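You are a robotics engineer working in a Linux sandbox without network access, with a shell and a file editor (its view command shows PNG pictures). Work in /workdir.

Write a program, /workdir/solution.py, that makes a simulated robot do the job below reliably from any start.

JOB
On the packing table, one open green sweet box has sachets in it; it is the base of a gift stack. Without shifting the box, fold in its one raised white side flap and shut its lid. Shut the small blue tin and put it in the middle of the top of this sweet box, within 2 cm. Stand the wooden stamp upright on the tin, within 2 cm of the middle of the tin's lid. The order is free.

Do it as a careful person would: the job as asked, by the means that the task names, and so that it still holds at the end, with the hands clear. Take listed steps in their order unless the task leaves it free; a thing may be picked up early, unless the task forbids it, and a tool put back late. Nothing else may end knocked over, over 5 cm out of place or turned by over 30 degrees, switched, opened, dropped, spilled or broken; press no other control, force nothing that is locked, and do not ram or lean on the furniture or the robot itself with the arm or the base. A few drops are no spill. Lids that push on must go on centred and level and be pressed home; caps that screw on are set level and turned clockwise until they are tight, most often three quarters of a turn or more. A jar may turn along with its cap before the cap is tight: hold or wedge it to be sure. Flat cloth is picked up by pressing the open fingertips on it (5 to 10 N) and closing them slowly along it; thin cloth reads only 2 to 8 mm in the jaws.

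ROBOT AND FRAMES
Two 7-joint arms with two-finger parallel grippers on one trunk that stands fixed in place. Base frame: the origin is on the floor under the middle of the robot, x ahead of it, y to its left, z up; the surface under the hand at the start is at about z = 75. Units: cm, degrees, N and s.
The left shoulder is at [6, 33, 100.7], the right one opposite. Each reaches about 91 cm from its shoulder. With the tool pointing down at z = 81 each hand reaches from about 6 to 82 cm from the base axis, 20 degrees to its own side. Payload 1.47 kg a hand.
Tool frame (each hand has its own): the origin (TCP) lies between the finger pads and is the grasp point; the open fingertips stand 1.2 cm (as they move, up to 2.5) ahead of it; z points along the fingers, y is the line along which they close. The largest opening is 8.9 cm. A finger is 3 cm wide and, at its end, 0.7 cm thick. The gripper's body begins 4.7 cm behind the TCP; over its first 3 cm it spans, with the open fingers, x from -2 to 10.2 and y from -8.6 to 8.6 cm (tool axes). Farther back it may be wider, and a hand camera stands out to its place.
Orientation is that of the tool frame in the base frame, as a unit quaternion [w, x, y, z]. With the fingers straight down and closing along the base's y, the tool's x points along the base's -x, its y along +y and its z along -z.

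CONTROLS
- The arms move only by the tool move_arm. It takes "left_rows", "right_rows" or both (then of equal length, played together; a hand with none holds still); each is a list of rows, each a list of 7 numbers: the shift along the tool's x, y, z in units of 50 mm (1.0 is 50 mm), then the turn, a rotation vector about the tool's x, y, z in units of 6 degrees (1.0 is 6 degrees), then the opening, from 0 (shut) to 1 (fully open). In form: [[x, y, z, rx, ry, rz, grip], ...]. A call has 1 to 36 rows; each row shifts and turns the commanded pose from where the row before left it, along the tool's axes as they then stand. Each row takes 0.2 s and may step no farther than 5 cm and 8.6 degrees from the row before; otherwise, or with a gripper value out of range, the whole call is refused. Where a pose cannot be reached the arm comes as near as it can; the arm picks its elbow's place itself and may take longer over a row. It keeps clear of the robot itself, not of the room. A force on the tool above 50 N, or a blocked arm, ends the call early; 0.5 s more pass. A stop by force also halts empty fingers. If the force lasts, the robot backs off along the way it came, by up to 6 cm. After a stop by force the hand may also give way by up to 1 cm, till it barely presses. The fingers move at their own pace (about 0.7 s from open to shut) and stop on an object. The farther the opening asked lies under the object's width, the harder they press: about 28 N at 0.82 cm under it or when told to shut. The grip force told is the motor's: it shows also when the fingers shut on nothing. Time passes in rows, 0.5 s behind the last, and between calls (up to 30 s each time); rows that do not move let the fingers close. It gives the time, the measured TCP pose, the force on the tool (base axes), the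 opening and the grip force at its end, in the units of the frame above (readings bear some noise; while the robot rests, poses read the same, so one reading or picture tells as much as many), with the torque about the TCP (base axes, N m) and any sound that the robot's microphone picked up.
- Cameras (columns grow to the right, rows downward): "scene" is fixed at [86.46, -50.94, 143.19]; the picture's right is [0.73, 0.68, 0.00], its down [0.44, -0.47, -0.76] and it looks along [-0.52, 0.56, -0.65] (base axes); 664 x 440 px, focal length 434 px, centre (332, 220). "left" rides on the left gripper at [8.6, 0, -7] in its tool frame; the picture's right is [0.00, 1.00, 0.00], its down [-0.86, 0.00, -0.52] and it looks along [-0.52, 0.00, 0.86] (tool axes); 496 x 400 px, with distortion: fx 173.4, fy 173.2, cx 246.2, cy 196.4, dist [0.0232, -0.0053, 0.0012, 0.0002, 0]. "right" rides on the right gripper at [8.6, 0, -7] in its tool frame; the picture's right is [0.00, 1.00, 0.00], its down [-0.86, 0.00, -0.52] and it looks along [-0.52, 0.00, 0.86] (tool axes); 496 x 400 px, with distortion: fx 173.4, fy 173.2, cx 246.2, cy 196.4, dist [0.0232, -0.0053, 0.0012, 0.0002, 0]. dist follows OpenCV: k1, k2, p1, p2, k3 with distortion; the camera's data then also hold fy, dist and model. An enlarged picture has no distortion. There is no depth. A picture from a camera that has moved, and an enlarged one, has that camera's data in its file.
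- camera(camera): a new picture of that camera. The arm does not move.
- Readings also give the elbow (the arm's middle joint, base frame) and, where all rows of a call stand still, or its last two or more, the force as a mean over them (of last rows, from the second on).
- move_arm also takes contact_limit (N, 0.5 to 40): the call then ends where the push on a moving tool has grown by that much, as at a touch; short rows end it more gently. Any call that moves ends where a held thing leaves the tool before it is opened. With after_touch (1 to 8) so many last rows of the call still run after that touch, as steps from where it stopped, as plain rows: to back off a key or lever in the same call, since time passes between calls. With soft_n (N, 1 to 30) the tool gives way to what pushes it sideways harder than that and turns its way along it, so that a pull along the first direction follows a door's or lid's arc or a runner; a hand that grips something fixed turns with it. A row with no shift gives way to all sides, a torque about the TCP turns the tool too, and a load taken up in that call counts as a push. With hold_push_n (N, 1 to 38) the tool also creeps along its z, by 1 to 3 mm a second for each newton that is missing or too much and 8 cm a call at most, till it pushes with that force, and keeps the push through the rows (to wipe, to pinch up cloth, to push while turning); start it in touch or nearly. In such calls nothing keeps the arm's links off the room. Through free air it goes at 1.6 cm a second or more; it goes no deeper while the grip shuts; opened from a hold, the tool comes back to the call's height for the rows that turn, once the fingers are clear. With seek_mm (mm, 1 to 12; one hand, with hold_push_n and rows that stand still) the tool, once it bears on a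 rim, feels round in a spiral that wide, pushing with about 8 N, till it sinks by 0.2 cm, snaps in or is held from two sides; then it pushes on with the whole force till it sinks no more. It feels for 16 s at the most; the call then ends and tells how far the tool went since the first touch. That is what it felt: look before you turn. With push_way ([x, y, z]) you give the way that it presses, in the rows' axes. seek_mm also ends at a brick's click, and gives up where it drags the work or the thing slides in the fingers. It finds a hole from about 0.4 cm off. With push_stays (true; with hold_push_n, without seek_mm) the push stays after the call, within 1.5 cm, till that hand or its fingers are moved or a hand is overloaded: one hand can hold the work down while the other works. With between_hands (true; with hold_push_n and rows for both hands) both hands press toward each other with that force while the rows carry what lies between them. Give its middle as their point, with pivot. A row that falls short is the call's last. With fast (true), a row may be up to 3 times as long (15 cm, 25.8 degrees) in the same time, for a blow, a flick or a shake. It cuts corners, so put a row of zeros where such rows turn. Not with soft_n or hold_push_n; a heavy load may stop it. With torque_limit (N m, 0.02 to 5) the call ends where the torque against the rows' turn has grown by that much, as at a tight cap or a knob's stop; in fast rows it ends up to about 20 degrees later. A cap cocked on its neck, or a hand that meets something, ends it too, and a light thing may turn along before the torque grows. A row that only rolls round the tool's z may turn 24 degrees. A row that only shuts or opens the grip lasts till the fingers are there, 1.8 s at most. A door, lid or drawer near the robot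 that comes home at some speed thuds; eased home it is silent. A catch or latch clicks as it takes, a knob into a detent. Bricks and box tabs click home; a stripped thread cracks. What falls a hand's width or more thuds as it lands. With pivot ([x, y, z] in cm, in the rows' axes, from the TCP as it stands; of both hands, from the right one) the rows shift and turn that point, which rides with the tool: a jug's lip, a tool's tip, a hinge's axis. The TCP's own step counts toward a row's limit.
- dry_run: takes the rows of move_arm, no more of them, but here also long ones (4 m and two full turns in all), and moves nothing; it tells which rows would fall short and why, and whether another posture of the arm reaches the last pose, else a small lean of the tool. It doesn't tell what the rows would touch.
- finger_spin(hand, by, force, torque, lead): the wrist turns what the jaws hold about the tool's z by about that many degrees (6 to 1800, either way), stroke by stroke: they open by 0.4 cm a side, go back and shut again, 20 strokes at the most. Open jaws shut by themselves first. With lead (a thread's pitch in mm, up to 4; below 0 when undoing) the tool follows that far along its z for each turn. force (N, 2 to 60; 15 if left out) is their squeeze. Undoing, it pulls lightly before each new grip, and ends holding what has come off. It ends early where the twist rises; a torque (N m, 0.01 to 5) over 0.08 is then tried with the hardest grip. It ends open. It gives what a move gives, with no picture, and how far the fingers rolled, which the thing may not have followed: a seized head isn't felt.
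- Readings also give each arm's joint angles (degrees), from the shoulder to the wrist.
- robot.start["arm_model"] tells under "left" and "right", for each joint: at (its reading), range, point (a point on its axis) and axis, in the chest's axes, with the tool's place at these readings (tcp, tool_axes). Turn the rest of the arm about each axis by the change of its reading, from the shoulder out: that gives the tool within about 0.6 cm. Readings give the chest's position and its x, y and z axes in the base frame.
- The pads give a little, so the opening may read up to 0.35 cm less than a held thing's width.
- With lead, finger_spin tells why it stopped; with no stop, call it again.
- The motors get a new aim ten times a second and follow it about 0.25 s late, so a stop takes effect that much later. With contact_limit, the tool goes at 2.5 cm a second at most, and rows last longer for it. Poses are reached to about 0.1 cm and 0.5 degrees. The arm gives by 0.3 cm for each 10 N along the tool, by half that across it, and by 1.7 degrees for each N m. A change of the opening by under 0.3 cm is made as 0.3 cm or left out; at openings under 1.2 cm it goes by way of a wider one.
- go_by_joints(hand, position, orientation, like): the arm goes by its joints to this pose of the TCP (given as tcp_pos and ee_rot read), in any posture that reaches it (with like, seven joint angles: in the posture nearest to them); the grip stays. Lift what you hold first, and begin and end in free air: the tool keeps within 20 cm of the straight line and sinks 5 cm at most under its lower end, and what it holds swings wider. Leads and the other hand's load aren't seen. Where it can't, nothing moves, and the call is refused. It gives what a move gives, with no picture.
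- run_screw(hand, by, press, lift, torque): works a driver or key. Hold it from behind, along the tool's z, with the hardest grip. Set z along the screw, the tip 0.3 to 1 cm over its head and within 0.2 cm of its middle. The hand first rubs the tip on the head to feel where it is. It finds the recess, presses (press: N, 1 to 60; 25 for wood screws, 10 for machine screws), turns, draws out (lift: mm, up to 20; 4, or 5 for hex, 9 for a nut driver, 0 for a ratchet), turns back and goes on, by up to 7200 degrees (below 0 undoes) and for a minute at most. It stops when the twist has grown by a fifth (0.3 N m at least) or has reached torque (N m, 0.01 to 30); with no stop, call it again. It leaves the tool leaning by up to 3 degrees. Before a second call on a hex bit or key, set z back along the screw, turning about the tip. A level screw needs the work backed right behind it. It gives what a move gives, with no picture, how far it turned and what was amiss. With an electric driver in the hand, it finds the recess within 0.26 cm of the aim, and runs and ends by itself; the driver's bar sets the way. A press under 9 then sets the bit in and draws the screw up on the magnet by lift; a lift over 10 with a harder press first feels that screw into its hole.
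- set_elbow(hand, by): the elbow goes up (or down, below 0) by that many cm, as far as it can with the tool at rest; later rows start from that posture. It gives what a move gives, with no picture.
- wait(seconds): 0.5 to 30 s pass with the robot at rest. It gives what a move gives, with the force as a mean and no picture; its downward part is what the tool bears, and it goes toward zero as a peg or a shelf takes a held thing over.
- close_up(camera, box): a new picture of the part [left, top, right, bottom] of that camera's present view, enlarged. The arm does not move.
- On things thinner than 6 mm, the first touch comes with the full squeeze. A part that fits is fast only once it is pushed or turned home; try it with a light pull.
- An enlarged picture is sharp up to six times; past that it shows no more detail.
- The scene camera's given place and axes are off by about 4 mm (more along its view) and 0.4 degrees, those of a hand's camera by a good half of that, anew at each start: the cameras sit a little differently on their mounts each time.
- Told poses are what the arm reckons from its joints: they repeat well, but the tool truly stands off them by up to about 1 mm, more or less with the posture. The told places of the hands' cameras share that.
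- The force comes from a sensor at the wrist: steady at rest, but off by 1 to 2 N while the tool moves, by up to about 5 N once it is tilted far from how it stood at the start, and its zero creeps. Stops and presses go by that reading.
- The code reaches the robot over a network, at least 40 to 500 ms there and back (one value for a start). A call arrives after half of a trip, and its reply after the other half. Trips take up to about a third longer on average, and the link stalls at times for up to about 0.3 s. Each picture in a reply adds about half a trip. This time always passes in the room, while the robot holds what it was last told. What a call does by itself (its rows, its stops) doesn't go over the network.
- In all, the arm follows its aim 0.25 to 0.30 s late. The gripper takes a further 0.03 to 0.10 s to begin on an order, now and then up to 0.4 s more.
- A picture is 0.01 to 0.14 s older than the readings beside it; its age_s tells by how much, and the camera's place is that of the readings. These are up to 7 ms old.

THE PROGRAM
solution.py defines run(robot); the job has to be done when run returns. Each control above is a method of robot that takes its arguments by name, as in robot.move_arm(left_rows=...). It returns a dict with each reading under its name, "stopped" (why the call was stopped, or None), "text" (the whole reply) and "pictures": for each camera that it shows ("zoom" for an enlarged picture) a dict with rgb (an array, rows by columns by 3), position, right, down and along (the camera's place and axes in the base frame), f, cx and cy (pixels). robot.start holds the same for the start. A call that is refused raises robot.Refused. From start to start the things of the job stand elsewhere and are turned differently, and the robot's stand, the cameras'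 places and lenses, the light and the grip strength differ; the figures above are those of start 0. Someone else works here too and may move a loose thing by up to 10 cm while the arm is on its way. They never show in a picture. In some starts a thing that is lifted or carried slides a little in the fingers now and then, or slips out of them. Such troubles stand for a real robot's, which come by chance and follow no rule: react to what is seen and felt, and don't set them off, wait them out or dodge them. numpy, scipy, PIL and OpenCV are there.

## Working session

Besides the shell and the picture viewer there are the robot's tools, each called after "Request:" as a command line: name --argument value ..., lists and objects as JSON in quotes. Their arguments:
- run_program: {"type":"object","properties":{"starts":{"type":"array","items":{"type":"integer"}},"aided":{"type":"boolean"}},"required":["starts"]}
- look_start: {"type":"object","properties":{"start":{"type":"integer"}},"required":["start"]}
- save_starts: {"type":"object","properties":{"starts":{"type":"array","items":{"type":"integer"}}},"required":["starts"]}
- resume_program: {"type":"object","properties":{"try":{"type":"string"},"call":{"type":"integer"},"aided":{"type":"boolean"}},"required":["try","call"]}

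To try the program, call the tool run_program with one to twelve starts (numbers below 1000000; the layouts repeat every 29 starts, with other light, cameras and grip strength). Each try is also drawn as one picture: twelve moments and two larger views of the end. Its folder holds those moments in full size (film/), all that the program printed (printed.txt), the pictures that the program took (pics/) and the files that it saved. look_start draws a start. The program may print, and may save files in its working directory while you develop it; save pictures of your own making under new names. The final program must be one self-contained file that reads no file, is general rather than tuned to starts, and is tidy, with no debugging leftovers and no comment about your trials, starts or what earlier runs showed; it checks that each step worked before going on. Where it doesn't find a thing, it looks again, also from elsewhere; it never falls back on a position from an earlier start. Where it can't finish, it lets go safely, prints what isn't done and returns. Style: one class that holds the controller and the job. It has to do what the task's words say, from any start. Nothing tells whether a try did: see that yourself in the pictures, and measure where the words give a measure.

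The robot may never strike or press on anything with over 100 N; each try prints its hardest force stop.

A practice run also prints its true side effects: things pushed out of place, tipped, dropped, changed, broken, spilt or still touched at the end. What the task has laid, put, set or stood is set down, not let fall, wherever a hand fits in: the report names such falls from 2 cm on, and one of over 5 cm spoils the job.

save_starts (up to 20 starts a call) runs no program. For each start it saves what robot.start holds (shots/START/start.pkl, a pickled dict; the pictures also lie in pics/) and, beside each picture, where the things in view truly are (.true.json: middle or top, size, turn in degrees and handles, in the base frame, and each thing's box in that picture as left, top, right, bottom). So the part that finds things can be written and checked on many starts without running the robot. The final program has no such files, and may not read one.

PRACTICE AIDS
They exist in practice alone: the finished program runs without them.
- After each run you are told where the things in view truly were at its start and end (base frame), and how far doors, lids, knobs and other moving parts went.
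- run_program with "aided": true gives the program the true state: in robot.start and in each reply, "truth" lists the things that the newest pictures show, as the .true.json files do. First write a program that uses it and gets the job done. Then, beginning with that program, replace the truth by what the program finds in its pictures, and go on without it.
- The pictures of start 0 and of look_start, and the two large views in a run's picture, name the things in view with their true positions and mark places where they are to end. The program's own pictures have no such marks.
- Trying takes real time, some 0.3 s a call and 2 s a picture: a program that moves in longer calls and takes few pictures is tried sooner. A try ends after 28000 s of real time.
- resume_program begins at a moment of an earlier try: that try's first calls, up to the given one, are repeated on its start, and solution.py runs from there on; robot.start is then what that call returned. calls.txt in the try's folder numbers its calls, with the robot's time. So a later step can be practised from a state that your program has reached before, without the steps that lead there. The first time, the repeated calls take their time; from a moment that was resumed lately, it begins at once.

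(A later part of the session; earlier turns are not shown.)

Request:
run_program --starts '[1,2,8,12,20,23,27,13]' --aided true

```text
start 1: the program ran to its end; ended at 159 s after 75 calls; force stops 0; side effects: stamp tipped; box was pushed out of place; stamp was dropped, not set down; picture: runs/012_start1/film.png
truly, at the start (base frame, cm): right packed box right dust flap middle [55.7, 10.5, 82.2], turned to 29.9 degrees (shut 0.0, open 150.0); right packed box lid middle [56.9, 17.2, 86.5], turned to 66.0 degrees (shut 0.0, open 115.0); ink pad lid middle [47.5, -11.8, 79.3], turned to 49.9 degrees (shut 0.0, open 135.0); ink pad middle [48.9, -11.9, 75.7], turned 86.0 degrees; right packed box top top [56.9, 17.2, 86.6], turned -75.0 degrees; rubber stamp middle [68.9, -33.2, 78.9], turned -94.0 degrees; right packed box tuck flap middle [54.0, 16.4, 91.7], turned to 62.1 degrees (shut 10.0, open 80.0); right packed box left dust flap middle [52.5, 22.1, 81.5], turned to -0.0 degrees (shut 0.0, open 150.0); sweet sachet middle [54.1, 16.5, 77.8], turned 16.0 degrees; packed sweet box middle [53.8, 16.3, 78.3], turned -75.0 degrees; sweet sachet middle [54.1, 16.5, 77.2], turned 16.0 degrees; sweet sachet middle [54.1, 16.5, 76.6], turned 16.0 degrees
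truly, at the end (base frame, cm): right packed box right dust flap middle [52.7, 20.0, 81.5], turned to -0.0 degrees (shut 0.0, open 150.0); right packed box lid middle [50.9, 25.7, 81.7], turned to 0.7 degrees (shut 0.0, open 115.0); ink pad lid middle [51.1, 25.4, 83.3], turned to -0.0 degrees (shut 0.0, open 135.0); ink pad middle [50.9, 25.4, 82.4], turned 106.0 degrees; right packed box top top [50.9, 25.7, 81.8], turned -74.0 degrees; rubber stamp middle [57.1, 3.0, 77.3], turned 100.0 degrees; right packed box tuck flap middle [45.1, 24.0, 81.3], turned to 68.1 degrees (shut 10.0, open 80.0); sweet sachet middle [51.1, 25.6, 77.8], turned 16.0 degrees; packed sweet box middle [50.9, 25.7, 78.3], turned -74.0 degrees; sweet sachet middle [51.1, 25.6, 77.2], turned 16.0 degrees; right packed box left dust flap middle [49.5, 31.5, 81.5], turned to -0.0 degrees (shut 0.0, open 150.0); sweet sachet middle [51.1, 25.6, 76.6], turned 16.0 degrees; sweet sachet middle [51.1, 25.6, 76.1], turned 16.0 degrees; sweet sachet middle [64.9, 9.9, 75.3], turned 144.0 degrees; sweet sachet middle [70.9, 20.8, 75.8], turned -55.0 degrees; sweet sachet middle [72.5, 16.4, 76.1], turned -45.0 degrees
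truly, parts that move: right packed box right dust flap turns from 0 (shut) to 150 (open) degrees: 29.9 at the start, -0 to 29.9 on the way, -0 at the end; right packed box lid turns from 0 (shut) to 115 (open) degrees: 66 at the start, 0.6 to 66 on the way, 0.7 at the end; ink pad lid turns from 0 (shut) to 135 (open) degrees: 49.9 at the start, -0 to 49.9 on the way, -0 at the end; right packed box tuck flap turns from 10 (shut) to 80 (open) degrees: 62.1 at the start, 5.6 to 71.9 on the way, 68.1 at the end; right packed box left dust flap turns from 0 (shut) to 150 (open) degrees: -0 at the start, -0 to -0 on the way, -0 at the end; check scale tare button slides from 0 (shut) to 2 (open) mm: -0 at the start, -0 to -0 on the way, -0 at the end

start 2: the program ran to its end; ended at 147 s after 88 calls; force stops 0; side effects: box was pushed out of place; picture: runs/012_start2/film.png
truly, at the start (base frame, cm): right packed box right dust flap middle [55.2, 16.6, 82.2], turned to 29.9 degrees (shut 0.0, open 150.0); right packed box lid middle [55.4, 23.3, 86.5], turned to 66.0 degrees (shut 0.0, open 115.0); ink pad lid middle [51.4, -2.9, 79.3], turned to 49.9 degrees (shut 0.0, open 135.0); ink pad middle [52.8, -2.8, 75.7], turned 95.0 degrees; right packed box top top [55.4, 23.3, 86.6], turned -66.0 degrees; rubber stamp middle [69.6, -27.0, 78.9], turned -85.0 degrees; right packed box tuck flap middle [52.7, 22.1, 91.7], turned to 62.1 degrees (shut 10.0, open 80.0); right packed box left dust flap middle [50.3, 27.5, 81.5], turned to -0.0 degrees (shut 0.0, open 150.0); sweet sachet middle [52.7, 22.2, 77.8], turned 25.0 degrees; packed sweet box middle [52.5, 22.0, 78.3], turned -66.0 degrees; sweet sachet middle [52.7, 22.2, 77.2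], turned 25.0 degrees; sweet sachet middle [52.7, 22.2, 76.6], turned 25.0 degrees; sweet sachet middle [64.5, 17.4, 75.3], turned 153.0 degrees; sweet sachet middle [68.7, 29.2, 75.8], turned -46.0 degrees; sweet sachet middle [70.9, 25.0, 76.1], turned -36.0 degrees; sweet sachet middle [69.4, 38.2, 77.1], turned -62.0 degrees
truly, at the end (base frame, cm): right packed box right dust flap middle [51.3, 26.9, 81.5], turned to -0.0 degrees (shut 0.0, open 150.0); right packed box lid middle [49.2, 32.4, 81.6], turned to -0.0 degrees (shut 0.0, open 115.0); ink pad lid middle [48.1, 32.6, 83.2], turned to -0.0 degrees (shut 0.0, open 135.0); ink pad middle [48.0, 32.5, 82.4], turned 109.0 degrees; right packed box top top [49.1, 32.4, 81.7], turned -71.0 degrees; rubber stamp middle [52.1, 22.3, 78.9], turned -77.0 degrees; right packed box tuck flap middle [44.3, 30.7, 80.7], turned to 9.9 degrees (shut 10.0, open 80.0); sweet sachet middle [49.5, 32.1, 77.8], turned 21.0 degrees; sweet sachet middle [49.5, 32.1, 77.2], turned 21.0 degrees; packed sweet box middle [49.1, 32.4, 78.3], turned -71.0 degrees; sweet sachet middle [49.5, 32.1, 76.6], turned 21.0 degrees; right packed box left dust flap middle [47.4, 38.1, 81.5], turned to -0.0 degrees (shut 0.0, open 150.0); sweet sachet middle [49.5, 32.1, 76.1], turned 21.0 degrees; sweet sachet middle [64.5, 17.4, 75.3], turned 153.0 degrees; sweet sachet middle [68.7, 29.2, 75.8], turned -46.0 degrees; sweet sachet middle [70.9, 25.0, 76.1], turned -36.0 degrees
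truly, parts that move: right packed box right dust flap turns from 0 (shut) to 150 (open) degrees: 29.9 at the start, -0 to 29.9 on the way, -0 at the end; right packed box lid turns from 0 (shut) to 115 (open) degrees: 66 at the start, -0 to 66 on the way, -0 at the end; ink pad lid turns from 0 (shut) to 135 (open) degrees: 49.9 at the start, -0 to 49.9 on the way, -0 at the end; right packed box tuck flap turns from 10 (shut) to 80 (open) degrees: 62.1 at the start, 3.5 to 62.1 on the way, 9.9 at the end; right packed box left dust flap turns from 0 (shut) to 150 (open) degrees: -0 at the start, -0 to -0 on the way, -0 at the end; check scale tare button slides from 0 (shut) to 2 (open) mm: -0 at the start, -0 to -0 on the way, -0 at the end

start 8: the program ran to its end; ended at 157 s after 74 calls; force stops 0; side effects: box was pushed out of place; picture: runs/012_start8/film.png
truly, at the start (base frame, cm): right packed box right dust flap middle [59.8, 12.3, 82.2], turned to 29.9 degrees (shut 0.0, open 150.0); right packed box lid middle [60.4, 19.1, 86.5], turned to 66.0 degrees (shut 0.0, open 115.0); ink pad lid middle [53.8, -10.7, 79.3], turned to 49.9 degrees (shut 0.0, open 135.0); ink pad middle [55.2, -10.6, 75.7], turned 91.0 degrees; right packed box top top [60.4, 19.1, 86.6], turned -69.0 degrees; rubber stamp middle [91.8, -24.4, 78.9], turned -89.0 degrees; right packed box tuck flap middle [57.6, 18.0, 91.7], turned to 62.1 degrees (shut 10.0, open 80.0); right packed box left dust flap middle [55.6, 23.6, 81.5], turned to -0.0 degrees (shut 0.0, open 150.0); sweet sachet middle [57.7, 18.2, 77.8], turned 21.0 degrees; packed sweet box middle [57.4, 17.9, 78.3], turned -69.0 degrees; sweet sachet middle [57.7, 18.2, 77.2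], turned 21.0 degrees; sweet sachet middle [57.7, 18.2, 76.6], turned 21.0 degrees; sweet sachet middle [57.7, 18.2, 76.1], turned 21.0 degrees; sweet sachet middle [57.7, 19.2, 75.5], turned 21.0 degrees; sweet sachet middle [69.1, 12.6, 75.3], turned 149.0 degrees; sweet sachet middle [74.0, 24.1, 75.8], turned -50.0 degrees
truly, at the end (base frame, cm): right packed box right dust flap middle [53.3, 22.7, 81.5], turned to -0.0 degrees (shut 0.0, open 150.0); right packed box lid middle [51.0, 28.2, 81.6], turned to -0.0 degrees (shut 0.0, open 115.0); ink pad lid middle [51.3, 27.2, 83.2], turned to 0.0 degrees (shut 0.0, open 135.0); ink pad middle [51.2, 27.1, 82.4], turned 110.0 degrees; right packed box top top [51.0, 28.2, 81.7], turned -70.0 degrees; rubber stamp middle [57.5, 17.2, 78.9], turned -76.0 degrees; right packed box tuck flap middle [46.2, 26.4, 80.7], turned to 9.9 degrees (shut 10.0, open 80.0); sweet sachet middle [51.5, 28.0, 77.8], turned 20.0 degrees; sweet sachet middle [51.5, 28.0, 77.2], turned 20.0 degrees; packed sweet box middle [51.0, 28.2, 78.3], turned -70.0 degrees; sweet sachet middle [51.5, 28.0, 76.6], turned 20.0 degrees; sweet sachet middle [51.5, 28.0, 76.1], turned 20.0 degrees; right packed box left dust flap middle [49.2, 33.8, 81.5], turned to -0.0 degrees (shut 0.0, open 150.0); sweet sachet middle [69.1, 12.6, 75.3], turned 149.0 degrees; sweet sachet middle [74.0, 24.1, 75.8], turned -50.0 degrees; sweet sachet middle [76.0, 19.8, 76.1], turned -40.0 degrees
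truly, parts that move: right packed box right dust flap turns from 0 (shut) to 150 (open) degrees: 29.9 at the start, -0 to 29.9 on the way, -0 at the end; right packed box lid turns from 0 (shut) to 115 (open) degrees: 66 at the start, -0 to 66 on the way, -0 at the end; ink pad lid turns from 0 (shut) to 135 (open) degrees: 49.9 at the start, -0 to 49.9 on the way, 0 at the end; right packed box tuck flap turns from 10 (shut) to 80 (open) degrees: 62.1 at the start, 5.1 to 62.1 on the way, 9.9 at the end; right packed box left dust flap turns from 0 (shut) to 150 (open) degrees: -0 at the start, -0 to -0 on the way, -0 at the end

start 12: the program ran to its end; ended at 150 s after 74 calls; force stops 0; side effects: box was pushed out of place; picture: runs/012_start12/film.png
truly, at the start (base frame, cm): right packed box right dust flap middle [53.1, 7.3, 82.2], turned to 29.9 degrees (shut 0.0, open 150.0); right packed box lid middle [54.1, 14.0, 86.5], turned to 66.0 degrees (shut 0.0, open 115.0); ink pad lid middle [45.9, -11.5, 79.3], turned to 49.9 degrees (shut 0.0, open 135.0); ink pad middle [47.3, -11.6, 75.7], turned 88.0 degrees; right packed box top top [54.1, 14.0, 86.6], turned -73.0 degrees; rubber stamp middle [59.9, -2.3, 78.9], turned -92.0 degrees; right packed box tuck flap middle [51.2, 13.1, 91.7], turned to 62.1 degrees (shut 10.0, open 80.0); right packed box left dust flap middle [49.5, 18.8, 81.5], turned to -0.0 degrees (shut 0.0, open 150.0); sweet sachet middle [51.3, 13.2, 77.8], turned 18.0 degrees; packed sweet box middle [51.0, 13.0, 78.3], turned -73.0 degrees; sweet sachet middle [51.3, 13.2, 77.2], turned 18.0 degrees; sweet sachet middle [51.3, 13.2, 76.6], turned 18.0 degrees; sweet sachet middle [51.3, 13.2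, 76.1], turned 18.0 degrees; sweet sachet middle [62.4, 7.0, 75.3], turned 146.0 degrees; sweet sachet middle [68.0, 18.1, 75.8], turned -53.0 degrees; sweet sachet middle [69.8, 27.0, 77.1], turned -69.0 degrees
truly, at the end (base frame, cm): right packed box right dust flap middle [46.4, 18.2, 81.5], turned to -0.0 degrees (shut 0.0, open 150.0); right packed box lid middle [43.5, 23.4, 81.7], turned to 0.7 degrees (shut 0.0, open 115.0); ink pad lid middle [43.7, 23.4, 83.3], turned to -0.0 degrees (shut 0.0, open 135.0); ink pad middle [43.5, 23.3, 82.4], turned 117.0 degrees; right packed box top top [43.5, 23.4, 81.8], turned -63.0 degrees; rubber stamp middle [51.3, 13.2, 78.9], turned -95.0 degrees; right packed box tuck flap middle [38.1, 20.7, 81.3], turned to 68.6 degrees (shut 10.0, open 80.0); sweet sachet middle [43.8, 23.4, 77.8], turned 27.0 degrees; sweet sachet middle [43.8, 23.4, 77.2], turned 27.0 degrees; packed sweet box middle [43.5, 23.4, 78.3], turned -63.0 degrees; sweet sachet middle [43.8, 23.4, 76.6], turned 27.0 degrees; sweet sachet middle [43.8, 23.4, 76.1], turned 27.0 degrees; right packed box left dust flap middle [41.0, 28.8, 81.5], turned to -0.0 degrees (shut 0.0, open 150.0); sweet sachet middle [62.8, 8.7, 75.3], turned 157.0 degrees; sweet sachet middle [68.0, 18.1, 75.8], turned -53.0 degrees; sweet sachet middle [69.7, 13.8, 76.1], turned -43.0 degrees
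truly, parts that move: right packed box right dust flap turns from 0 (shut) to 150 (open) degrees: 29.9 at the start, -0 to 29.9 on the way, -0 at the end; right packed box lid turns from 0 (shut) to 115 (open) degrees: 66 at the start, 0.5 to 66 on the way, 0.7 at the end; ink pad lid turns from 0 (shut) to 135 (open) degrees: 49.9 at the start, -0 to 49.9 on the way, -0 at the end; right packed box tuck flap turns from 10 (shut) to 80 (open) degrees: 62.1 at the start, 6.6 to 73 on the way, 68.6 at the end; right packed box left dust flap turns from 0 (shut) to 150 (open) degrees: -0 at the start, -0 to -0 on the way, -0 at the end

start 20: the program ran to its end; ended at 160 s after 74 calls; force stops 0; side effects: box was pushed out of place; picture: runs/012_start20/film.png
truly, at the start (base frame, cm): right packed box right dust flap middle [57.1, 15.2, 82.2], turned to 29.9 degrees (shut 0.0, open 150.0); right packed box lid middle [57.9, 21.9, 86.5], turned to 66.0 degrees (shut 0.0, open 115.0); ink pad lid middle [51.2, -7.0, 79.3], turned to 49.9 degrees (shut 0.0, open 135.0); ink pad middle [52.6, -7.0, 75.7], turned 89.0 degrees; right packed box top top [57.9, 21.9, 86.6], turned -71.0 degrees; rubber stamp middle [59.5, -14.3, 78.9], turned -91.0 degrees; right packed box tuck flap middle [55.1, 20.9, 91.7], turned to 62.1 degrees (shut 10.0, open 80.0); right packed box left dust flap middle [53.2, 26.6, 81.5], turned to -0.0 degrees (shut 0.0, open 150.0); sweet sachet middle [55.1, 21.1, 77.8], turned 19.0 degrees; packed sweet box middle [54.8, 20.9, 78.3], turned -71.0 degrees; sweet sachet middle [55.1, 21.1, 77.2], turned 19.0 degrees; sweet sachet middle [55.1, 21.1, 76.6], turned 19.0 degrees; sweet sachet middle [55.1,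 21.1, 76.1], turned 19.0 degrees; sweet sachet middle [66.4, 15.1, 75.3], turned 147.0 degrees; sweet sachet middle [71.7, 26.5, 75.8], turned -51.0 degrees; sweet sachet middle [73.2, 35.4, 77.1], turned -68.0 degrees
truly, at the end (base frame, cm): right packed box right dust flap middle [54.7, 26.4, 81.5], turned to -0.0 degrees (shut 0.0, open 150.0); right packed box lid middle [53.9, 32.3, 81.6], turned to -0.0 degrees (shut 0.0, open 115.0); ink pad lid middle [53.5, 31.3, 83.2], turned to -0.0 degrees (shut 0.0, open 135.0); ink pad middle [53.3, 31.3, 82.4], turned 96.0 degrees; right packed box top top [53.8, 32.3, 81.7], turned -84.0 degrees; rubber stamp middle [54.8, 20.1, 78.9], turned -91.0 degrees; right packed box tuck flap middle [48.7, 31.8, 80.7], turned to 9.9 degrees (shut 10.0, open 80.0); sweet sachet middle [54.2, 32.1, 77.8], turned 7.0 degrees; sweet sachet middle [54.2, 32.1, 77.2], turned 7.0 degrees; packed sweet box middle [53.8, 32.3, 78.3], turned -84.0 degrees; sweet sachet middle [54.2, 32.1, 76.6], turned 7.0 degrees; sweet sachet middle [54.2, 32.1, 76.1], turned 7.0 degrees; right packed box left dust flap middle [53.5, 38.2, 81.5], turned to -0.0 degrees (shut 0.0, open 150.0); sweet sachet middle [66.4, 15.1, 75.3], turned 147.0 degrees; sweet sachet middle [71.7, 26.5, 75.8], turned -51.0 degrees; sweet sachet middle [73.5, 22.1, 76.1], turned -42.0 degrees
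truly, parts that move: right packed box right dust flap turns from 0 (shut) to 150 (open) degrees: 29.9 at the start, -0 to 29.9 on the way, -0 at the end; right packed box lid turns from 0 (shut) to 115 (open) degrees: 66 at the start, -0 to 66 on the way, -0 at the end; ink pad lid turns from 0 (shut) to 135 (open) degrees: 49.9 at the start, -0 to 49.9 on the way, -0 at the end; right packed box tuck flap turns from 10 (shut) to 80 (open) degrees: 62.1 at the start, 5.3 to 62.1 on the way, 9.9 at the end; right packed box left dust flap turns from 0 (shut) to 150 (open) degrees: -0 at the start, -0 to -0 on the way, -0 at the end; check scale tare button slides from 0 (shut) to 2 (open) mm: -0 at the start, -0 to -0 on the way, -0 at the end

start 23: the program ran to its end; ended at 143 s after 74 calls; force stops 0; side effects: box was pushed out of place; picture: runs/012_start23/film.png
truly, at the start (base frame, cm): right packed box right dust flap middle [44.9, 5.0, 82.2], turned to 29.9 degrees (shut 0.0, open 150.0); right packed box lid middle [44.8, 11.8, 86.5], turned to 66.0 degrees (shut 0.0, open 115.0); ink pad lid middle [40.5, -14.9, 79.3], turned to 49.9 degrees (shut 0.0, open 135.0); ink pad middle [41.8, -14.8, 75.7], turned 97.0 degrees; right packed box top top [44.9, 11.8, 86.6], turned -64.0 degrees; rubber stamp middle [85.7, -12.5, 78.9], turned -83.0 degrees; right packed box tuck flap middle [42.2, 10.5, 91.7], turned to 62.1 degrees (shut 10.0, open 80.0); right packed box left dust flap middle [39.6, 15.8, 81.5], turned to -0.0 degrees (shut 0.0, open 150.0); sweet sachet middle [42.2, 10.6, 77.8], turned 27.0 degrees; packed sweet box middle [42.0, 10.4, 78.3], turned -64.0 degrees; sweet sachet middle [42.2, 10.6, 77.2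], turned 27.0 degrees; sweet sachet middle [42.2, 10.6, 76.6], turned 27.0 degrees; sweet sachet middle [54.1, 6.2, 75.3], turned 155.0 degrees; sweet sachet middle [57.9, 18.1, 75.8], turned -44.0 degrees; sweet sachet middle [60.3, 14.1, 76.1], turned -34.0 degrees; sweet sachet middle [58.3, 27.2, 77.1], turned -60.0 degrees
truly, at the end (base frame, cm): right packed box right dust flap middle [36.8, 4.8, 81.5], turned to -0.0 degrees (shut 0.0, open 150.0); right packed box lid middle [35.3, 10.5, 81.7], turned to 0.7 degrees (shut 0.0, open 115.0); ink pad lid middle [35.5, 10.6, 83.3], turned to -0.0 degrees (shut 0.0, open 135.0); ink pad middle [35.3, 10.5, 82.4], turned 103.0 degrees; right packed box top top [35.2, 10.5, 81.8], turned -77.0 degrees; rubber stamp middle [42.5, 10.6, 78.9], turned -76.0 degrees; right packed box tuck flap middle [29.4, 9.2, 81.3], turned to 69.7 degrees (shut 10.0, open 80.0); right packed box left dust flap middle [34.2, 16.4, 81.5], turned to -0.0 degrees (shut 0.0, open 150.0); sweet sachet middle [35.5, 10.6, 77.8], turned 12.0 degrees; packed sweet box middle [35.2, 10.5, 78.3], turned -77.0 degrees; sweet sachet middle [54.1, 6.2, 75.3], turned 155.0 degrees; sweet sachet middle [57.9, 18.1, 75.8], turned -44.0 degrees; sweet sachet middle [60.3, 14.1, 76.1], turned -34.0 degrees; sweet sachet middle [62.2, 18.5, 76.8], turned -88.0 degrees; sweet sachet middle [63.4, 10.1, 75.3], turned -30.0 degrees; sweet sachet middle [59.0, 23.4, 75.3], turned 106.0 degrees
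truly, parts that move: right packed box right dust flap turns from 0 (shut) to 150 (open) degrees: 29.9 at the start, -0 to 29.9 on the way, -0 at the end; right packed box lid turns from 0 (shut) to 115 (open) degrees: 66 at the start, 0.5 to 66 on the way, 0.7 at the end; ink pad lid turns from 0 (shut) to 135 (open) degrees: 49.9 at the start, -0 to 49.9 on the way, -0 at the end; right packed box tuck flap turns from 10 (shut) to 80 (open) degrees: 62.1 at the start, 6.5 to 73.7 on the way, 69.7 at the end; right packed box left dust flap turns from 0 (shut) to 150 (open) degrees: -0 at the start, -0 to -0 on the way, -0 at the end

start 27: the program ran to its end; ended at 226 s after 113 calls; force stops 0; side effects: none; picture: runs/012_start27/film.png
truly, at the start (base frame, cm): right packed box right dust flap middle [50.6, 20.7, 82.2], turned to 29.9 degrees (shut 0.0, open 150.0); right packed box lid middle [50.7, 27.5, 86.5], turned to 66.0 degrees (shut 0.0, open 115.0); ink pad lid middle [45.5, 0.7, 79.3], turned to 49.9 degrees (shut 0.0, open 135.0); ink pad middle [46.9, 0.9, 75.7], turned 96.0 degrees; right packed box top top [50.7, 27.5, 86.6], turned -65.0 degrees; rubber stamp middle [83.3, 8.7, 78.9], turned -84.0 degrees; right packed box tuck flap middle [48.0, 26.2, 91.7], turned to 62.1 degrees (shut 10.0, open 80.0); right packed box left dust flap middle [45.5, 31.6, 81.5], turned to -0.0 degrees (shut 0.0, open 150.0); sweet sachet middle [48.0, 26.4, 77.8], turned 26.0 degrees; packed sweet box middle [47.8, 26.1, 78.3], turned -65.0 degrees; sweet sachet middle [48.0, 26.4, 77.2], turned 26.0 degrees; sweet sachet middle [48.0, 26.4, 76.6], turned 26.0 degrees; sweet sachet middle [48.0, 26.4, 76.1], turned 26.0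 degrees; sweet sachet middle [59.9, 21.6, 75.3], turned 153.0 degrees; sweet sachet middle [63.9, 33.5, 75.8], turned -45.0 degrees; sweet sachet middle [66.2, 29.4, 76.1], turned -36.0 degrees
truly, at the end (base frame, cm): right packed box right dust flap middle [50.8, 20.9, 81.5], turned to -0.0 degrees (shut 0.0, open 150.0); right packed box lid middle [48.1, 26.2, 81.7], turned to 0.8 degrees (shut 0.0, open 115.0); ink pad lid middle [47.9, 25.6, 83.3], turned to -0.0 degrees (shut 0.0, open 135.0); ink pad middle [47.8, 25.5, 82.5], turned 116.0 degrees; right packed box top top [48.0, 26.1, 81.8], turned -65.0 degrees; rubber stamp middle [83.3, 8.7, 78.9], turned -84.0 degrees; right packed box tuck flap middle [42.6, 23.6, 81.2], turned to 66.1 degrees (shut 10.0, open 80.0); right packed box left dust flap middle [45.7, 31.6, 81.5], turned to -0.0 degrees (shut 0.0, open 150.0); sweet sachet middle [48.2, 26.4, 77.8], turned 26.0 degrees; packed sweet box middle [48.0, 26.1, 78.3], turned -65.0 degrees; sweet sachet middle [48.2, 26.4, 77.2], turned 26.0 degrees; sweet sachet middle [48.2, 26.4, 76.6], turned 26.0 degrees; sweet sachet middle [48.2, 26.4, 76.1], turned 26.0 degrees; sweet sachet middle [59.9, 21.6, 75.3], turned 153.0 degrees; sweet sachet middle [63.9, 33.5, 75.8], turned -45.0 degrees; sweet sachet middle [66.2, 29.4, 76.1], turned -36.0 degrees
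truly, parts that move: right packed box right dust flap turns from 0 (shut) to 150 (open) degrees: 29.9 at the start, -0 to 29.9 on the way, -0 at the end; right packed box lid turns from 0 (shut) to 115 (open) degrees: 66 at the start, 0.4 to 66 on the way, 0.8 at the end; ink pad lid turns from 0 (shut) to 135 (open) degrees: 49.9 at the start, -0 to 49.9 on the way, -0 at the end; right packed box tuck flap turns from 10 (shut) to 80 (open) degrees: 62.1 at the start, 10.8 to 76.7 on the way, 66.1 at the end; right packed box left dust flap turns from 0 (shut) to 150 (open) degrees: -0 at the start, -0 to -0 on the way, -0 at the end

start 13: the program ran to its end; ended at 171 s after 74 calls; force stops 0; side effects: box was pushed out of place; picture: runs/012_start13/film.png
truly, at the start (base frame, cm): right packed box right dust flap middle [60.5, 8.0, 82.2], turned to 29.9 degrees (shut 0.0, open 150.0); right packed box lid middle [61.9, 14.6, 86.5], turned to 66.0 degrees (shut 0.0, open 115.0); ink pad lid middle [51.0, -11.5, 79.3], turned to 49.9 degrees (shut 0.0, open 135.0); ink pad middle [52.4, -11.7, 75.7], turned 84.0 degrees; right packed box top top [61.9, 14.6, 86.6], turned -76.0 degrees; rubber stamp middle [66.2, -13.3, 78.9], turned -96.0 degrees; right packed box tuck flap middle [59.0, 13.9, 91.7], turned to 62.1 degrees (shut 10.0, open 80.0); right packed box left dust flap middle [57.6, 19.7, 81.5], turned to -0.0 degrees (shut 0.0, open 150.0); sweet sachet middle [59.1, 14.0, 77.8], turned 14.0 degrees; packed sweet box middle [58.8, 13.8, 78.3], turned -76.0 degrees
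truly, at the end (base frame, cm): right packed box right dust flap middle [57.6, 20.4, 81.5], turned to -0.0 degrees (shut 0.0, open 150.0); right packed box lid middle [56.7, 26.3, 81.7], turned to 0.7 degrees (shut 0.0, open 115.0); ink pad lid middle [56.8, 26.1, 83.3], turned to -0.0 degrees (shut 0.0, open 135.0); ink pad middle [56.6, 26.1, 82.4], turned 97.0 degrees; right packed box top top [56.6, 26.3, 81.8], turned -83.0 degrees; rubber stamp middle [59.2, 14.1, 78.9], turned -95.0 degrees; right packed box tuck flap middle [50.7, 25.5, 81.3], turned to 68.0 degrees (shut 10.0, open 80.0); sweet sachet middle [56.8, 26.1, 77.8], turned 8.0 degrees; sweet sachet middle [56.8, 26.1, 77.2], turned 8.0 degrees; packed sweet box middle [56.6, 26.3, 78.3], turned -83.0 degrees; right packed box left dust flap middle [56.1, 32.2, 81.5], turned to -0.0 degrees (shut 0.0, open 150.0); sweet sachet middle [69.7, 7.1, 75.3], turned 142.0 degrees; sweet sachet middle [76.0, 17.9, 75.8], turned -57.0 degrees; sweet sachet middle [77.5, 13.4, 76.1], turned -47.0 degrees; sweet sachet middle [80.3, 17.4, 76.8], turned -101.0 degrees; sweet sachet middle [79.7, 8.9, 75.3], turned -42.0 degrees
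truly, parts that move: right packed box right dust flap turns from 0 (shut) to 150 (open) degrees: 29.9 at the start, -0 to 29.9 on the way, -0 at the end; right packed box lid turns from 0 (shut) to 115 (open) degrees: 66 at the start, 0.4 to 66 on the way, 0.7 at the end; ink pad lid turns from 0 (shut) to 135 (open) degrees: 49.9 at the start, -0 to 49.9 on the way, -0 at the end; right packed box tuck flap turns from 10 (shut) to 80 (open) degrees: 62.1 at the start, 6.4 to 76 on the way, 68 at the end; right packed box left dust flap turns from 0 (shut) to 150 (open) degrees: -0 at the start, -0 to -0 on the way, -0 at the end
```

```bash
cd /workdir; cat > lg.sh <<'E'
#!/bin/bash
sed -E "s/stopped in row/sir/; s/\((left|right) hand\): F changed by as much as was asked[^{h]*the commanded pose now ?l?/TOUCH/; s/packed sweet //; s/rubber //; s/ +/ /g; s/'//g" "$@" | cut -c1-210
E
chmod +x lg.sh; for s in 1 27; do echo "## $s"; ./lg.sh runs/012_start$s/log.txt | sed -n '/== box/,/== tin/p' | sed -n '9,19p'; done; echo; ./lg.sh runs/012_start1/log.txt | sed -n '/== stamp/,$p'; echo; ./lg.sh runs/012_start27/log.txt | sed -n '/== tin/,$p' | head -42
```

```text
## 1
l 51.9 [62.11 19.29 82.19] e 0.13 F [0.1, -0.2, 0.2] w 0.0 
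l 53.8 [61.12 19. 82.22] e 0.13 F [0.1, 0.0, 0.0] w 0.0 
r 57.0 [44.96 13.82 84.29] e 0.08 F [0.8, -0.3, -0.4] w 0.0 
r 60.5 [47.39 14.39 84.29] e 0.07 F [-0.7, -0.6, -0.1] w 0.0 heard: thud {lid: 17.2, tuck flap: 7.0, box: ([54.0, 16.3, 78.3], -75.0, 0)}
r 63.9 [47.4 14.37 83.86] e 0.42 F [-0.1, -0.1, 0.8] w 0.0 sir 13 TOUCH {lid: 14.9, tuck flap: 5.6}
r 64.9 [47.42 14.38 83.83] e 0.12 F [-0.7, -0.6, 2.0] w 0.0 {lid: 14.8, tuck flap: 5.8}
l 67.4 [54.55 20.59 86.56] e 0.19 F [-0.6, 0.1, -0.2] w 0.0 {lid: 14.6, tuck flap: 6.4, box: ([54.0, 16.4, 78.2], -75.0, 0)}
l 76.9 [54.14 20.46 84.88] e 0.33 F [-1.5, 0.3, 5.6] w 0.0 {lid: 10.1, tuck flap: 6.3, box: ([54.1, 16.4, 78.2], -75.0, 0)}
r 78.6 [46.79 14.26 84.43] e 0.03 F [0.9, -0.2, -0.5] w 0.0 heard: thud, thud {lid: 1.3, tuck flap: 60.0, box: ([54.3, 16.4, 78.3], -74.0, 0)}
l 81.5 [54.14 20.41 84.36] e 0.87 F [-0.5, -0.3, 2.1] w 0.0 sir 10 TOUCH {lid: 0.6, tuck flap: 71.9, box: ([54.4, 16.4, 78.3], -74.0, 0)}
r 83.3 [42.23 6.81 93.48] e 0.04 F [0.8, -0.5, 0.1] w 0.0 {tuck flap: 71.7}
## 27
l 44.4 [55.39 30.44 82.24] e 0.07 F [0.0, -1.2, 0.1] w 0.0 
l 46.1 [54.5 30.03 82.27] e 0.05 F [0.2, -0.9, 0.2] w 0.0 
r 49.8 [39.22 22.04 84.07] e 0.35 F [0.2, -0.4, -0.4] w 0.0 
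r 53.1 [41.58 23.05 84.09] e 0.36 F [-1.1, -0.3, -0.2] w 0.0 {lid: 17.2, tuck flap: 12.3, box: ([47.9, 26.1, 78.3], -65.0, 0)}
r 56.0 [41.59 23.09 83.81] e 0.46 F [-1.0, 0.0, 0.9] w 0.0 sir 11 TOUCH {lid: 15.7, tuck flap: 10.8}
r 56.9 [41.6 23.1 83.77] e 0.11 F [-1.3, -0.6, 3.1] w 0.0 {lid: 15.6}
l 59.2 [47.65 30.68 86.68] e 0.18 F [-0.2, -0.8, 0.0] w 0.0 {lid: 15.5, tuck flap: 11.5, box: ([47.9, 26.2, 78.2], -65.0, 0)}
l 68.4 [47.36 30.38 84.93] e 0.33 F [0.3, 0.3, 7.5] w 0.0 {lid: 10.1, tuck flap: 11.7, box: ([48.0, 26.1, 78.3], -65.0, 0)}
r 69.7 [41.23 22.8 84.39] e 0.11 F [-0.3, 0.0, -0.3] w 0.0 heard: thud {lid: 1.3, tuck flap: 60.3, box: ([48.0, 26.1, 78.3], -64.0, 0)}
l 72.5 [47.35 30.38 84.45] e 0.94 F [-0.4, -0.9, 2.6] w 0.0 sir 10 TOUCH {lid: 0.6, tuck flap: 71.9}
r 74.1 [38.1 14.71 93.47] e 0.14 F [-0.1, -0.2, 0.0] w 0.0 {tuck flap: 71.8, box: ([48.0, 26.1, 78.3], -65.0, 0)}

== stamp
l 122.2 [ 39.95 30. 109.94] e 0.08 F [0.2, -0.2, 0.0] w 8.88 
r 127.2 [ 64.92 -33.09 90.51] e 0.21 F [0.6, -0.5, -0.1] w 8.88 
r 130.6 [ 68.89 -33.11 81.57] e 0.19 F [1.0, -0.5, 0.2] w 8.88 
r 132.3 [ 68.84 -33.06 81.55] e 0.2 F [1.0, -0.4, 0.2] w 2.92 {stamp: ([68.9, -33.2, 78.9], -94.0, 1)}
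r 134.5 [ 68.82 -33.1 85.1 ] e 0.14 F [0.4, -0.5, -0.9] w 2.92 {stamp: ([68.9, -33.2, 82.5], -94.0, 1)}
r 139.7 [58.1 2.94 85.19] e 0.04 F [1.1, -0.5, -1.2] w 2.92 {stamp: ([58.2, 2.9, 82.6], -74.0, 1)}
r 140.7 [58.05 2.95 85.17] e 6.39 F [0.6, -0.3, -0.8] w 2.92 
r 143.2 [54.25 15.86 85.19] e 6.39 F [0.5, -0.8, -1.4] w 2.92 right hand out of reach, approached as far as the arm can: row 7 (row 7: joint 1 at its end (1 is at the shoulder); short by 0.7 cm and 0.0 degrees)
r 153.6 [54.8 15.56 88.89] e 1.03 F [0.5, -0.6, -0.9] w 2.92 {stamp: ([55.0, 15.5, 86.3], -75.0, 1)}
r 155.2 [54.8 15.58 88.88] e 1.02 F [0.7, -0.6, -0.6] w 8.88 {stamp: ([57.1, 3.0, 77.3], 100.0, 107)}
r 157.2 [51.01 14.24 95.74] e 0.99 F [0.9, -0.6, -0.5] w 8.88 
r 158.3 [51.03 14.22 98.71] e 1.03 F [0.7, -0.6, -0.8] w 8.88 

== tin
r 87.1 [47.16 0.77 90. ] e 0.21 F [-0.3, 0.2, -0.5] w 8.89 
r 88.8 [47.1 0.86 79.58] e 0.11 F [-0.3, 0.1, -0.2] w 8.89 
r 90.5 [47.14 0.87 77.09] e 0.14 F [-0.4, 0.1, 0.2] w 8.89 
r 92.3 [47.14 0.88 77.11] e 0.14 F [-0.3, 0.0, -0.1] w 7.2 {ink pad: ([47.2, 0.9, 75.7], 96.0, 0)}
r 93.7 [47.12 0.83 79.05] e 0.15 F [0.0, 0.1, -1.4] w 7.2 {ink pad: ([47.1, 0.9, 77.6], 96.0, 0)}
r 96.0 [54.9 11.68 79.03] e 0.03 F [0.2, -0.2, -0.6] w 7.2 {ink pad: ([54.9, 11.8, 77.6], 116.0, 0)}
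r 98.3 [54.92 11.61 85.2 ] e 0.12 F [0.0, 0.2, -1.2] w 7.2 {ink pad: ([54.9, 11.7, 83.8], 116.0, 0)}
r 100.8 [48.2 25.05 85.32] e 1.07 F [-0.3, -0.6, -1.1] w 7.2 right hand out of reach, approached as far as the arm can: row 9 (row 9: the arm is stretched; short by 1.0 cm and 0.0 degrees) {ink pad: ([48.1, 25.
r 106.9 [47.84 25.47 83.82] e 1.17 F [0.9, 0.4, 2.0] w 7.2 sir 22 TOUCH {lid: 0.4, ink pad: ([47.8, 25.5, 82.4], 116.0, 0), tuck flap: 76.7, box: ([48.0, 26.1, 78.3], -65.0, 0)}
r 108.2 [47.97 25.54 83.72] e 0.18 F [-0.3, -0.2, 0.2] w 8.89 {lid: 0.8, ink pad: ([47.8, 25.5, 82.5], 116.0, 1), tuck flap: 66.1}
r 109.1 [47.94 25.54 83.87] e 2.95 F [-0.2, -0.4, -0.4] w 8.89 right hand out of reach, approached as far as the arm can: row 1 (row 1: the arm would meet the other arm; short by 0.8 cm and 0.0 degrees) 
r 110.2 [47.89 25.43 84.87] e 14.15 F [0.0, 0.2, -0.6] w 8.89 right hand out of reach, approached as far as the arm can: row 1 (row 1: the arm is stretched; short by 2.9 cm and 0.0 degrees) 
== stamp
r 111.7 [47.77 25.27 86.56] e 53.33 F [-0.5, 0.2, -0.4] w 8.89 right hand out of reach, approached as far as the arm can: row 1 (row 1: the arm would meet the other arm; short by 1.9 cm and 0.0 degrees) 
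l 112.6 [ 39.9 29.97 109.89] e 47.6 F [-0.8, -0.1, -0.2] w 8.89 left hand out of reach, approached as far as the arm can: row 1 (row 1: the arm would meet the other arm; short by 3.8 cm and 2.0 degrees) 
l 113.8 [ 39.9 29.97 109.9 ] e 55.83 F [-0.6, 0.0, -0.5] w 8.89 left hand out of reach, approached as far as the arm can: row 1 (row 1: the arm would meet the other arm; short by 1.0 cm and 0.0 degrees) 
l 115.4 [ 39.9 29.97 109.9 ] e 0.0 F [-0.7, 0.0, -0.3] w 0.0 
l 117.0 [ 41.44 29.22 109. ] e 52.21 F [-0.8, 0.0, 0.0] w 0.0 left hand out of reach, approached as far as the arm can: row 3 (row 3: the arm would meet the other arm; short by 1.0 cm and 0.0 degrees) 
l 118.1 [ 41.45 29.22 109. ] e 31.9 F [-0.6, 0.0, -0.1] w 0.0 left hand out of reach, approached as far as the arm can: row 1 (row 1: the arm would meet the other arm; short by 2.0 cm and 1.0 degrees) 
l 119.0 [ 41.45 29.22 109. ] e 27.38 F [-0.8, 0.1, 0.0] w 0.0 left hand out of reach, approached as far as the arm can: row 1 (row 1: the arm would meet the other arm; short by 2.0 cm and 1.0 degrees) 
l 119.9 [ 41.45 29.22 109. ] e 18.8 F [-0.7, -0.1, 0.1] w 0.0 left hand out of reach, approached as far as the arm can: row 1 (row 1: the arm would meet the other arm; short by 1.9 cm and 2.0 degrees) 
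l 121.4 [ 41.5 29.23 117.03] e 0.06 F [-0.5, -0.3, 0.0] w 8.89 
r 122.7 [47.66 25.15 87.52] e 52.79 F [0.1, 0.2, -0.2] w 8.89 right hand out of reach, approached as far as the arm can: row 1 (row 1: the arm would meet the other arm; short by 2.5 cm and 0.0 degrees) 
l 123.6 [ 41.58 29.17 116.98] e 49.43 F [-0.5, -0.3, 0.1] w 8.89 left hand out of reach, approached as far as the arm can: row 1 (row 1: the arm would meet the other arm; short by 3.8 cm and 2.0 degrees) 
l 124.8 [ 41.57 29.17 116.98] e 58.25 F [-0.6, -0.3, -0.1] w 8.89 left hand out of reach, approached as far as the arm can: row 1 (row 1: the arm would meet the other arm; short by 1.0 cm and 0.0 degrees) 
l 126.2 [ 41.57 29.19 116.97] e 0.02 F [-0.8, -0.1, 0.3] w 0.0 
l 127.6 [ 42.78 28.58 116.03] e 54.54 F [-0.7, 0.1, 0.2] w 0.0 left hand out of reach, approached as far as the arm can: row 2 (row 2: the arm would meet the other arm; short by 0.4 cm and 0.0 degrees) 
l 128.7 [ 42.78 28.58 116.02] e 36.63 F [-0.6, 0.0, 0.2] w 0.0 left hand out of reach, approached as far as the arm can: row 1 (row 1: the arm would meet the other arm; short by 1.9 cm and 1.0 degrees) 
l 129.6 [ 42.78 28.58 116.02] e 31.34 F [-0.7, -0.1, 0.1] w 0.0 left hand out of reach, approached as far as the arm can: row 1 (row 1: the arm would meet the other arm; short by 2.0 cm and 1.0 degrees) 
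l 130.5 [ 42.78 28.58 116.03] e 25.06 F [-0.7, 0.1, 0.3] w 0.0 left hand out of reach, approached as far as the arm can: row 1 (row 1: the arm would meet the other arm; short by 1.9 cm and 1.0 degrees) 
l 132.0 [ 42.67 28.54 124.05] e 0.12 F [-0.6, 0.3, 0.1] w 8.89 
r 134.0 [47.58 25.04 88.63] e 52.22 F [0.1, -0.3, 0.0] w 8.89 right hand out of reach, approached as far as the arm can: row 1 (row 1: the arm is stretched; short by 2.1 cm and 0.0 degrees) 
l 135.8 [ 53.63 22.83 115.79] e 37.95 F [-0.6, -0.1, -0.1] w 8.89 left hand out of reach, approached as far as the arm can: row 5 (row 5: the arm would meet the other arm; short by 3.8 cm and 2.0 degrees) 
l 137.0 [ 53.63 22.84 115.81] e 47.29 F [-0.7, -0.2, -0.1] w 8.89 left hand out of reach, approached as far as the arm can: row 1 (row 1: the arm would meet the other arm; short by 1.0 cm and 0.0 degrees) 
l 138.5 [ 53.63 22.83 115.8 ] e 0.01 F [-0.7, -0.2, -0.1] w 0.0 
l 139.6 [ 53.63 22.84 115.8 ] e 44.82 F [-0.7, -0.1, 0.0] w 0.0 left hand out of reach, approached as far as the arm can: row 1 (row 1: the arm would meet the other arm; short by 1.0 cm and 0.0 degrees) 
l 140.8 [ 53.63 22.84 115.8 ] e 31.55 F [-0.9, -0.1, -0.1] w 0.0 left hand out of reach, approached as far as the arm can: row 1 (row 1: the arm would meet the other arm; short by 2.0 cm and 1.0 degrees) 
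l 141.7 [ 53.63 22.84 115.8 ] e 25.28 F [-0.8, -0.1, 0.1] w 0.0 left hand out of reach, approached as far as the arm can: row 1 (row 1: the arm would meet the other arm; short by 1.9 cm and 1.0 degrees) 
l 142.6 [ 53.63 22.84 115.8 ] e 25.05 F [-0.8, -0.1, -0.2] w 0.0 left hand out of reach, approached as far as the arm can: row 1 (row 1: the arm would meet the other arm; short by 1.9 cm and 1.0 degrees) 
l 144.1 [ 53.61 22.78 123.83] e 0.07 F [-0.9, -0.1, -0.1] w 8.89 
l 221.9 [ 52.43 23.78 115.01] e 26.38 F [-0.8, -0.4, 0.1] w 8.89 
```

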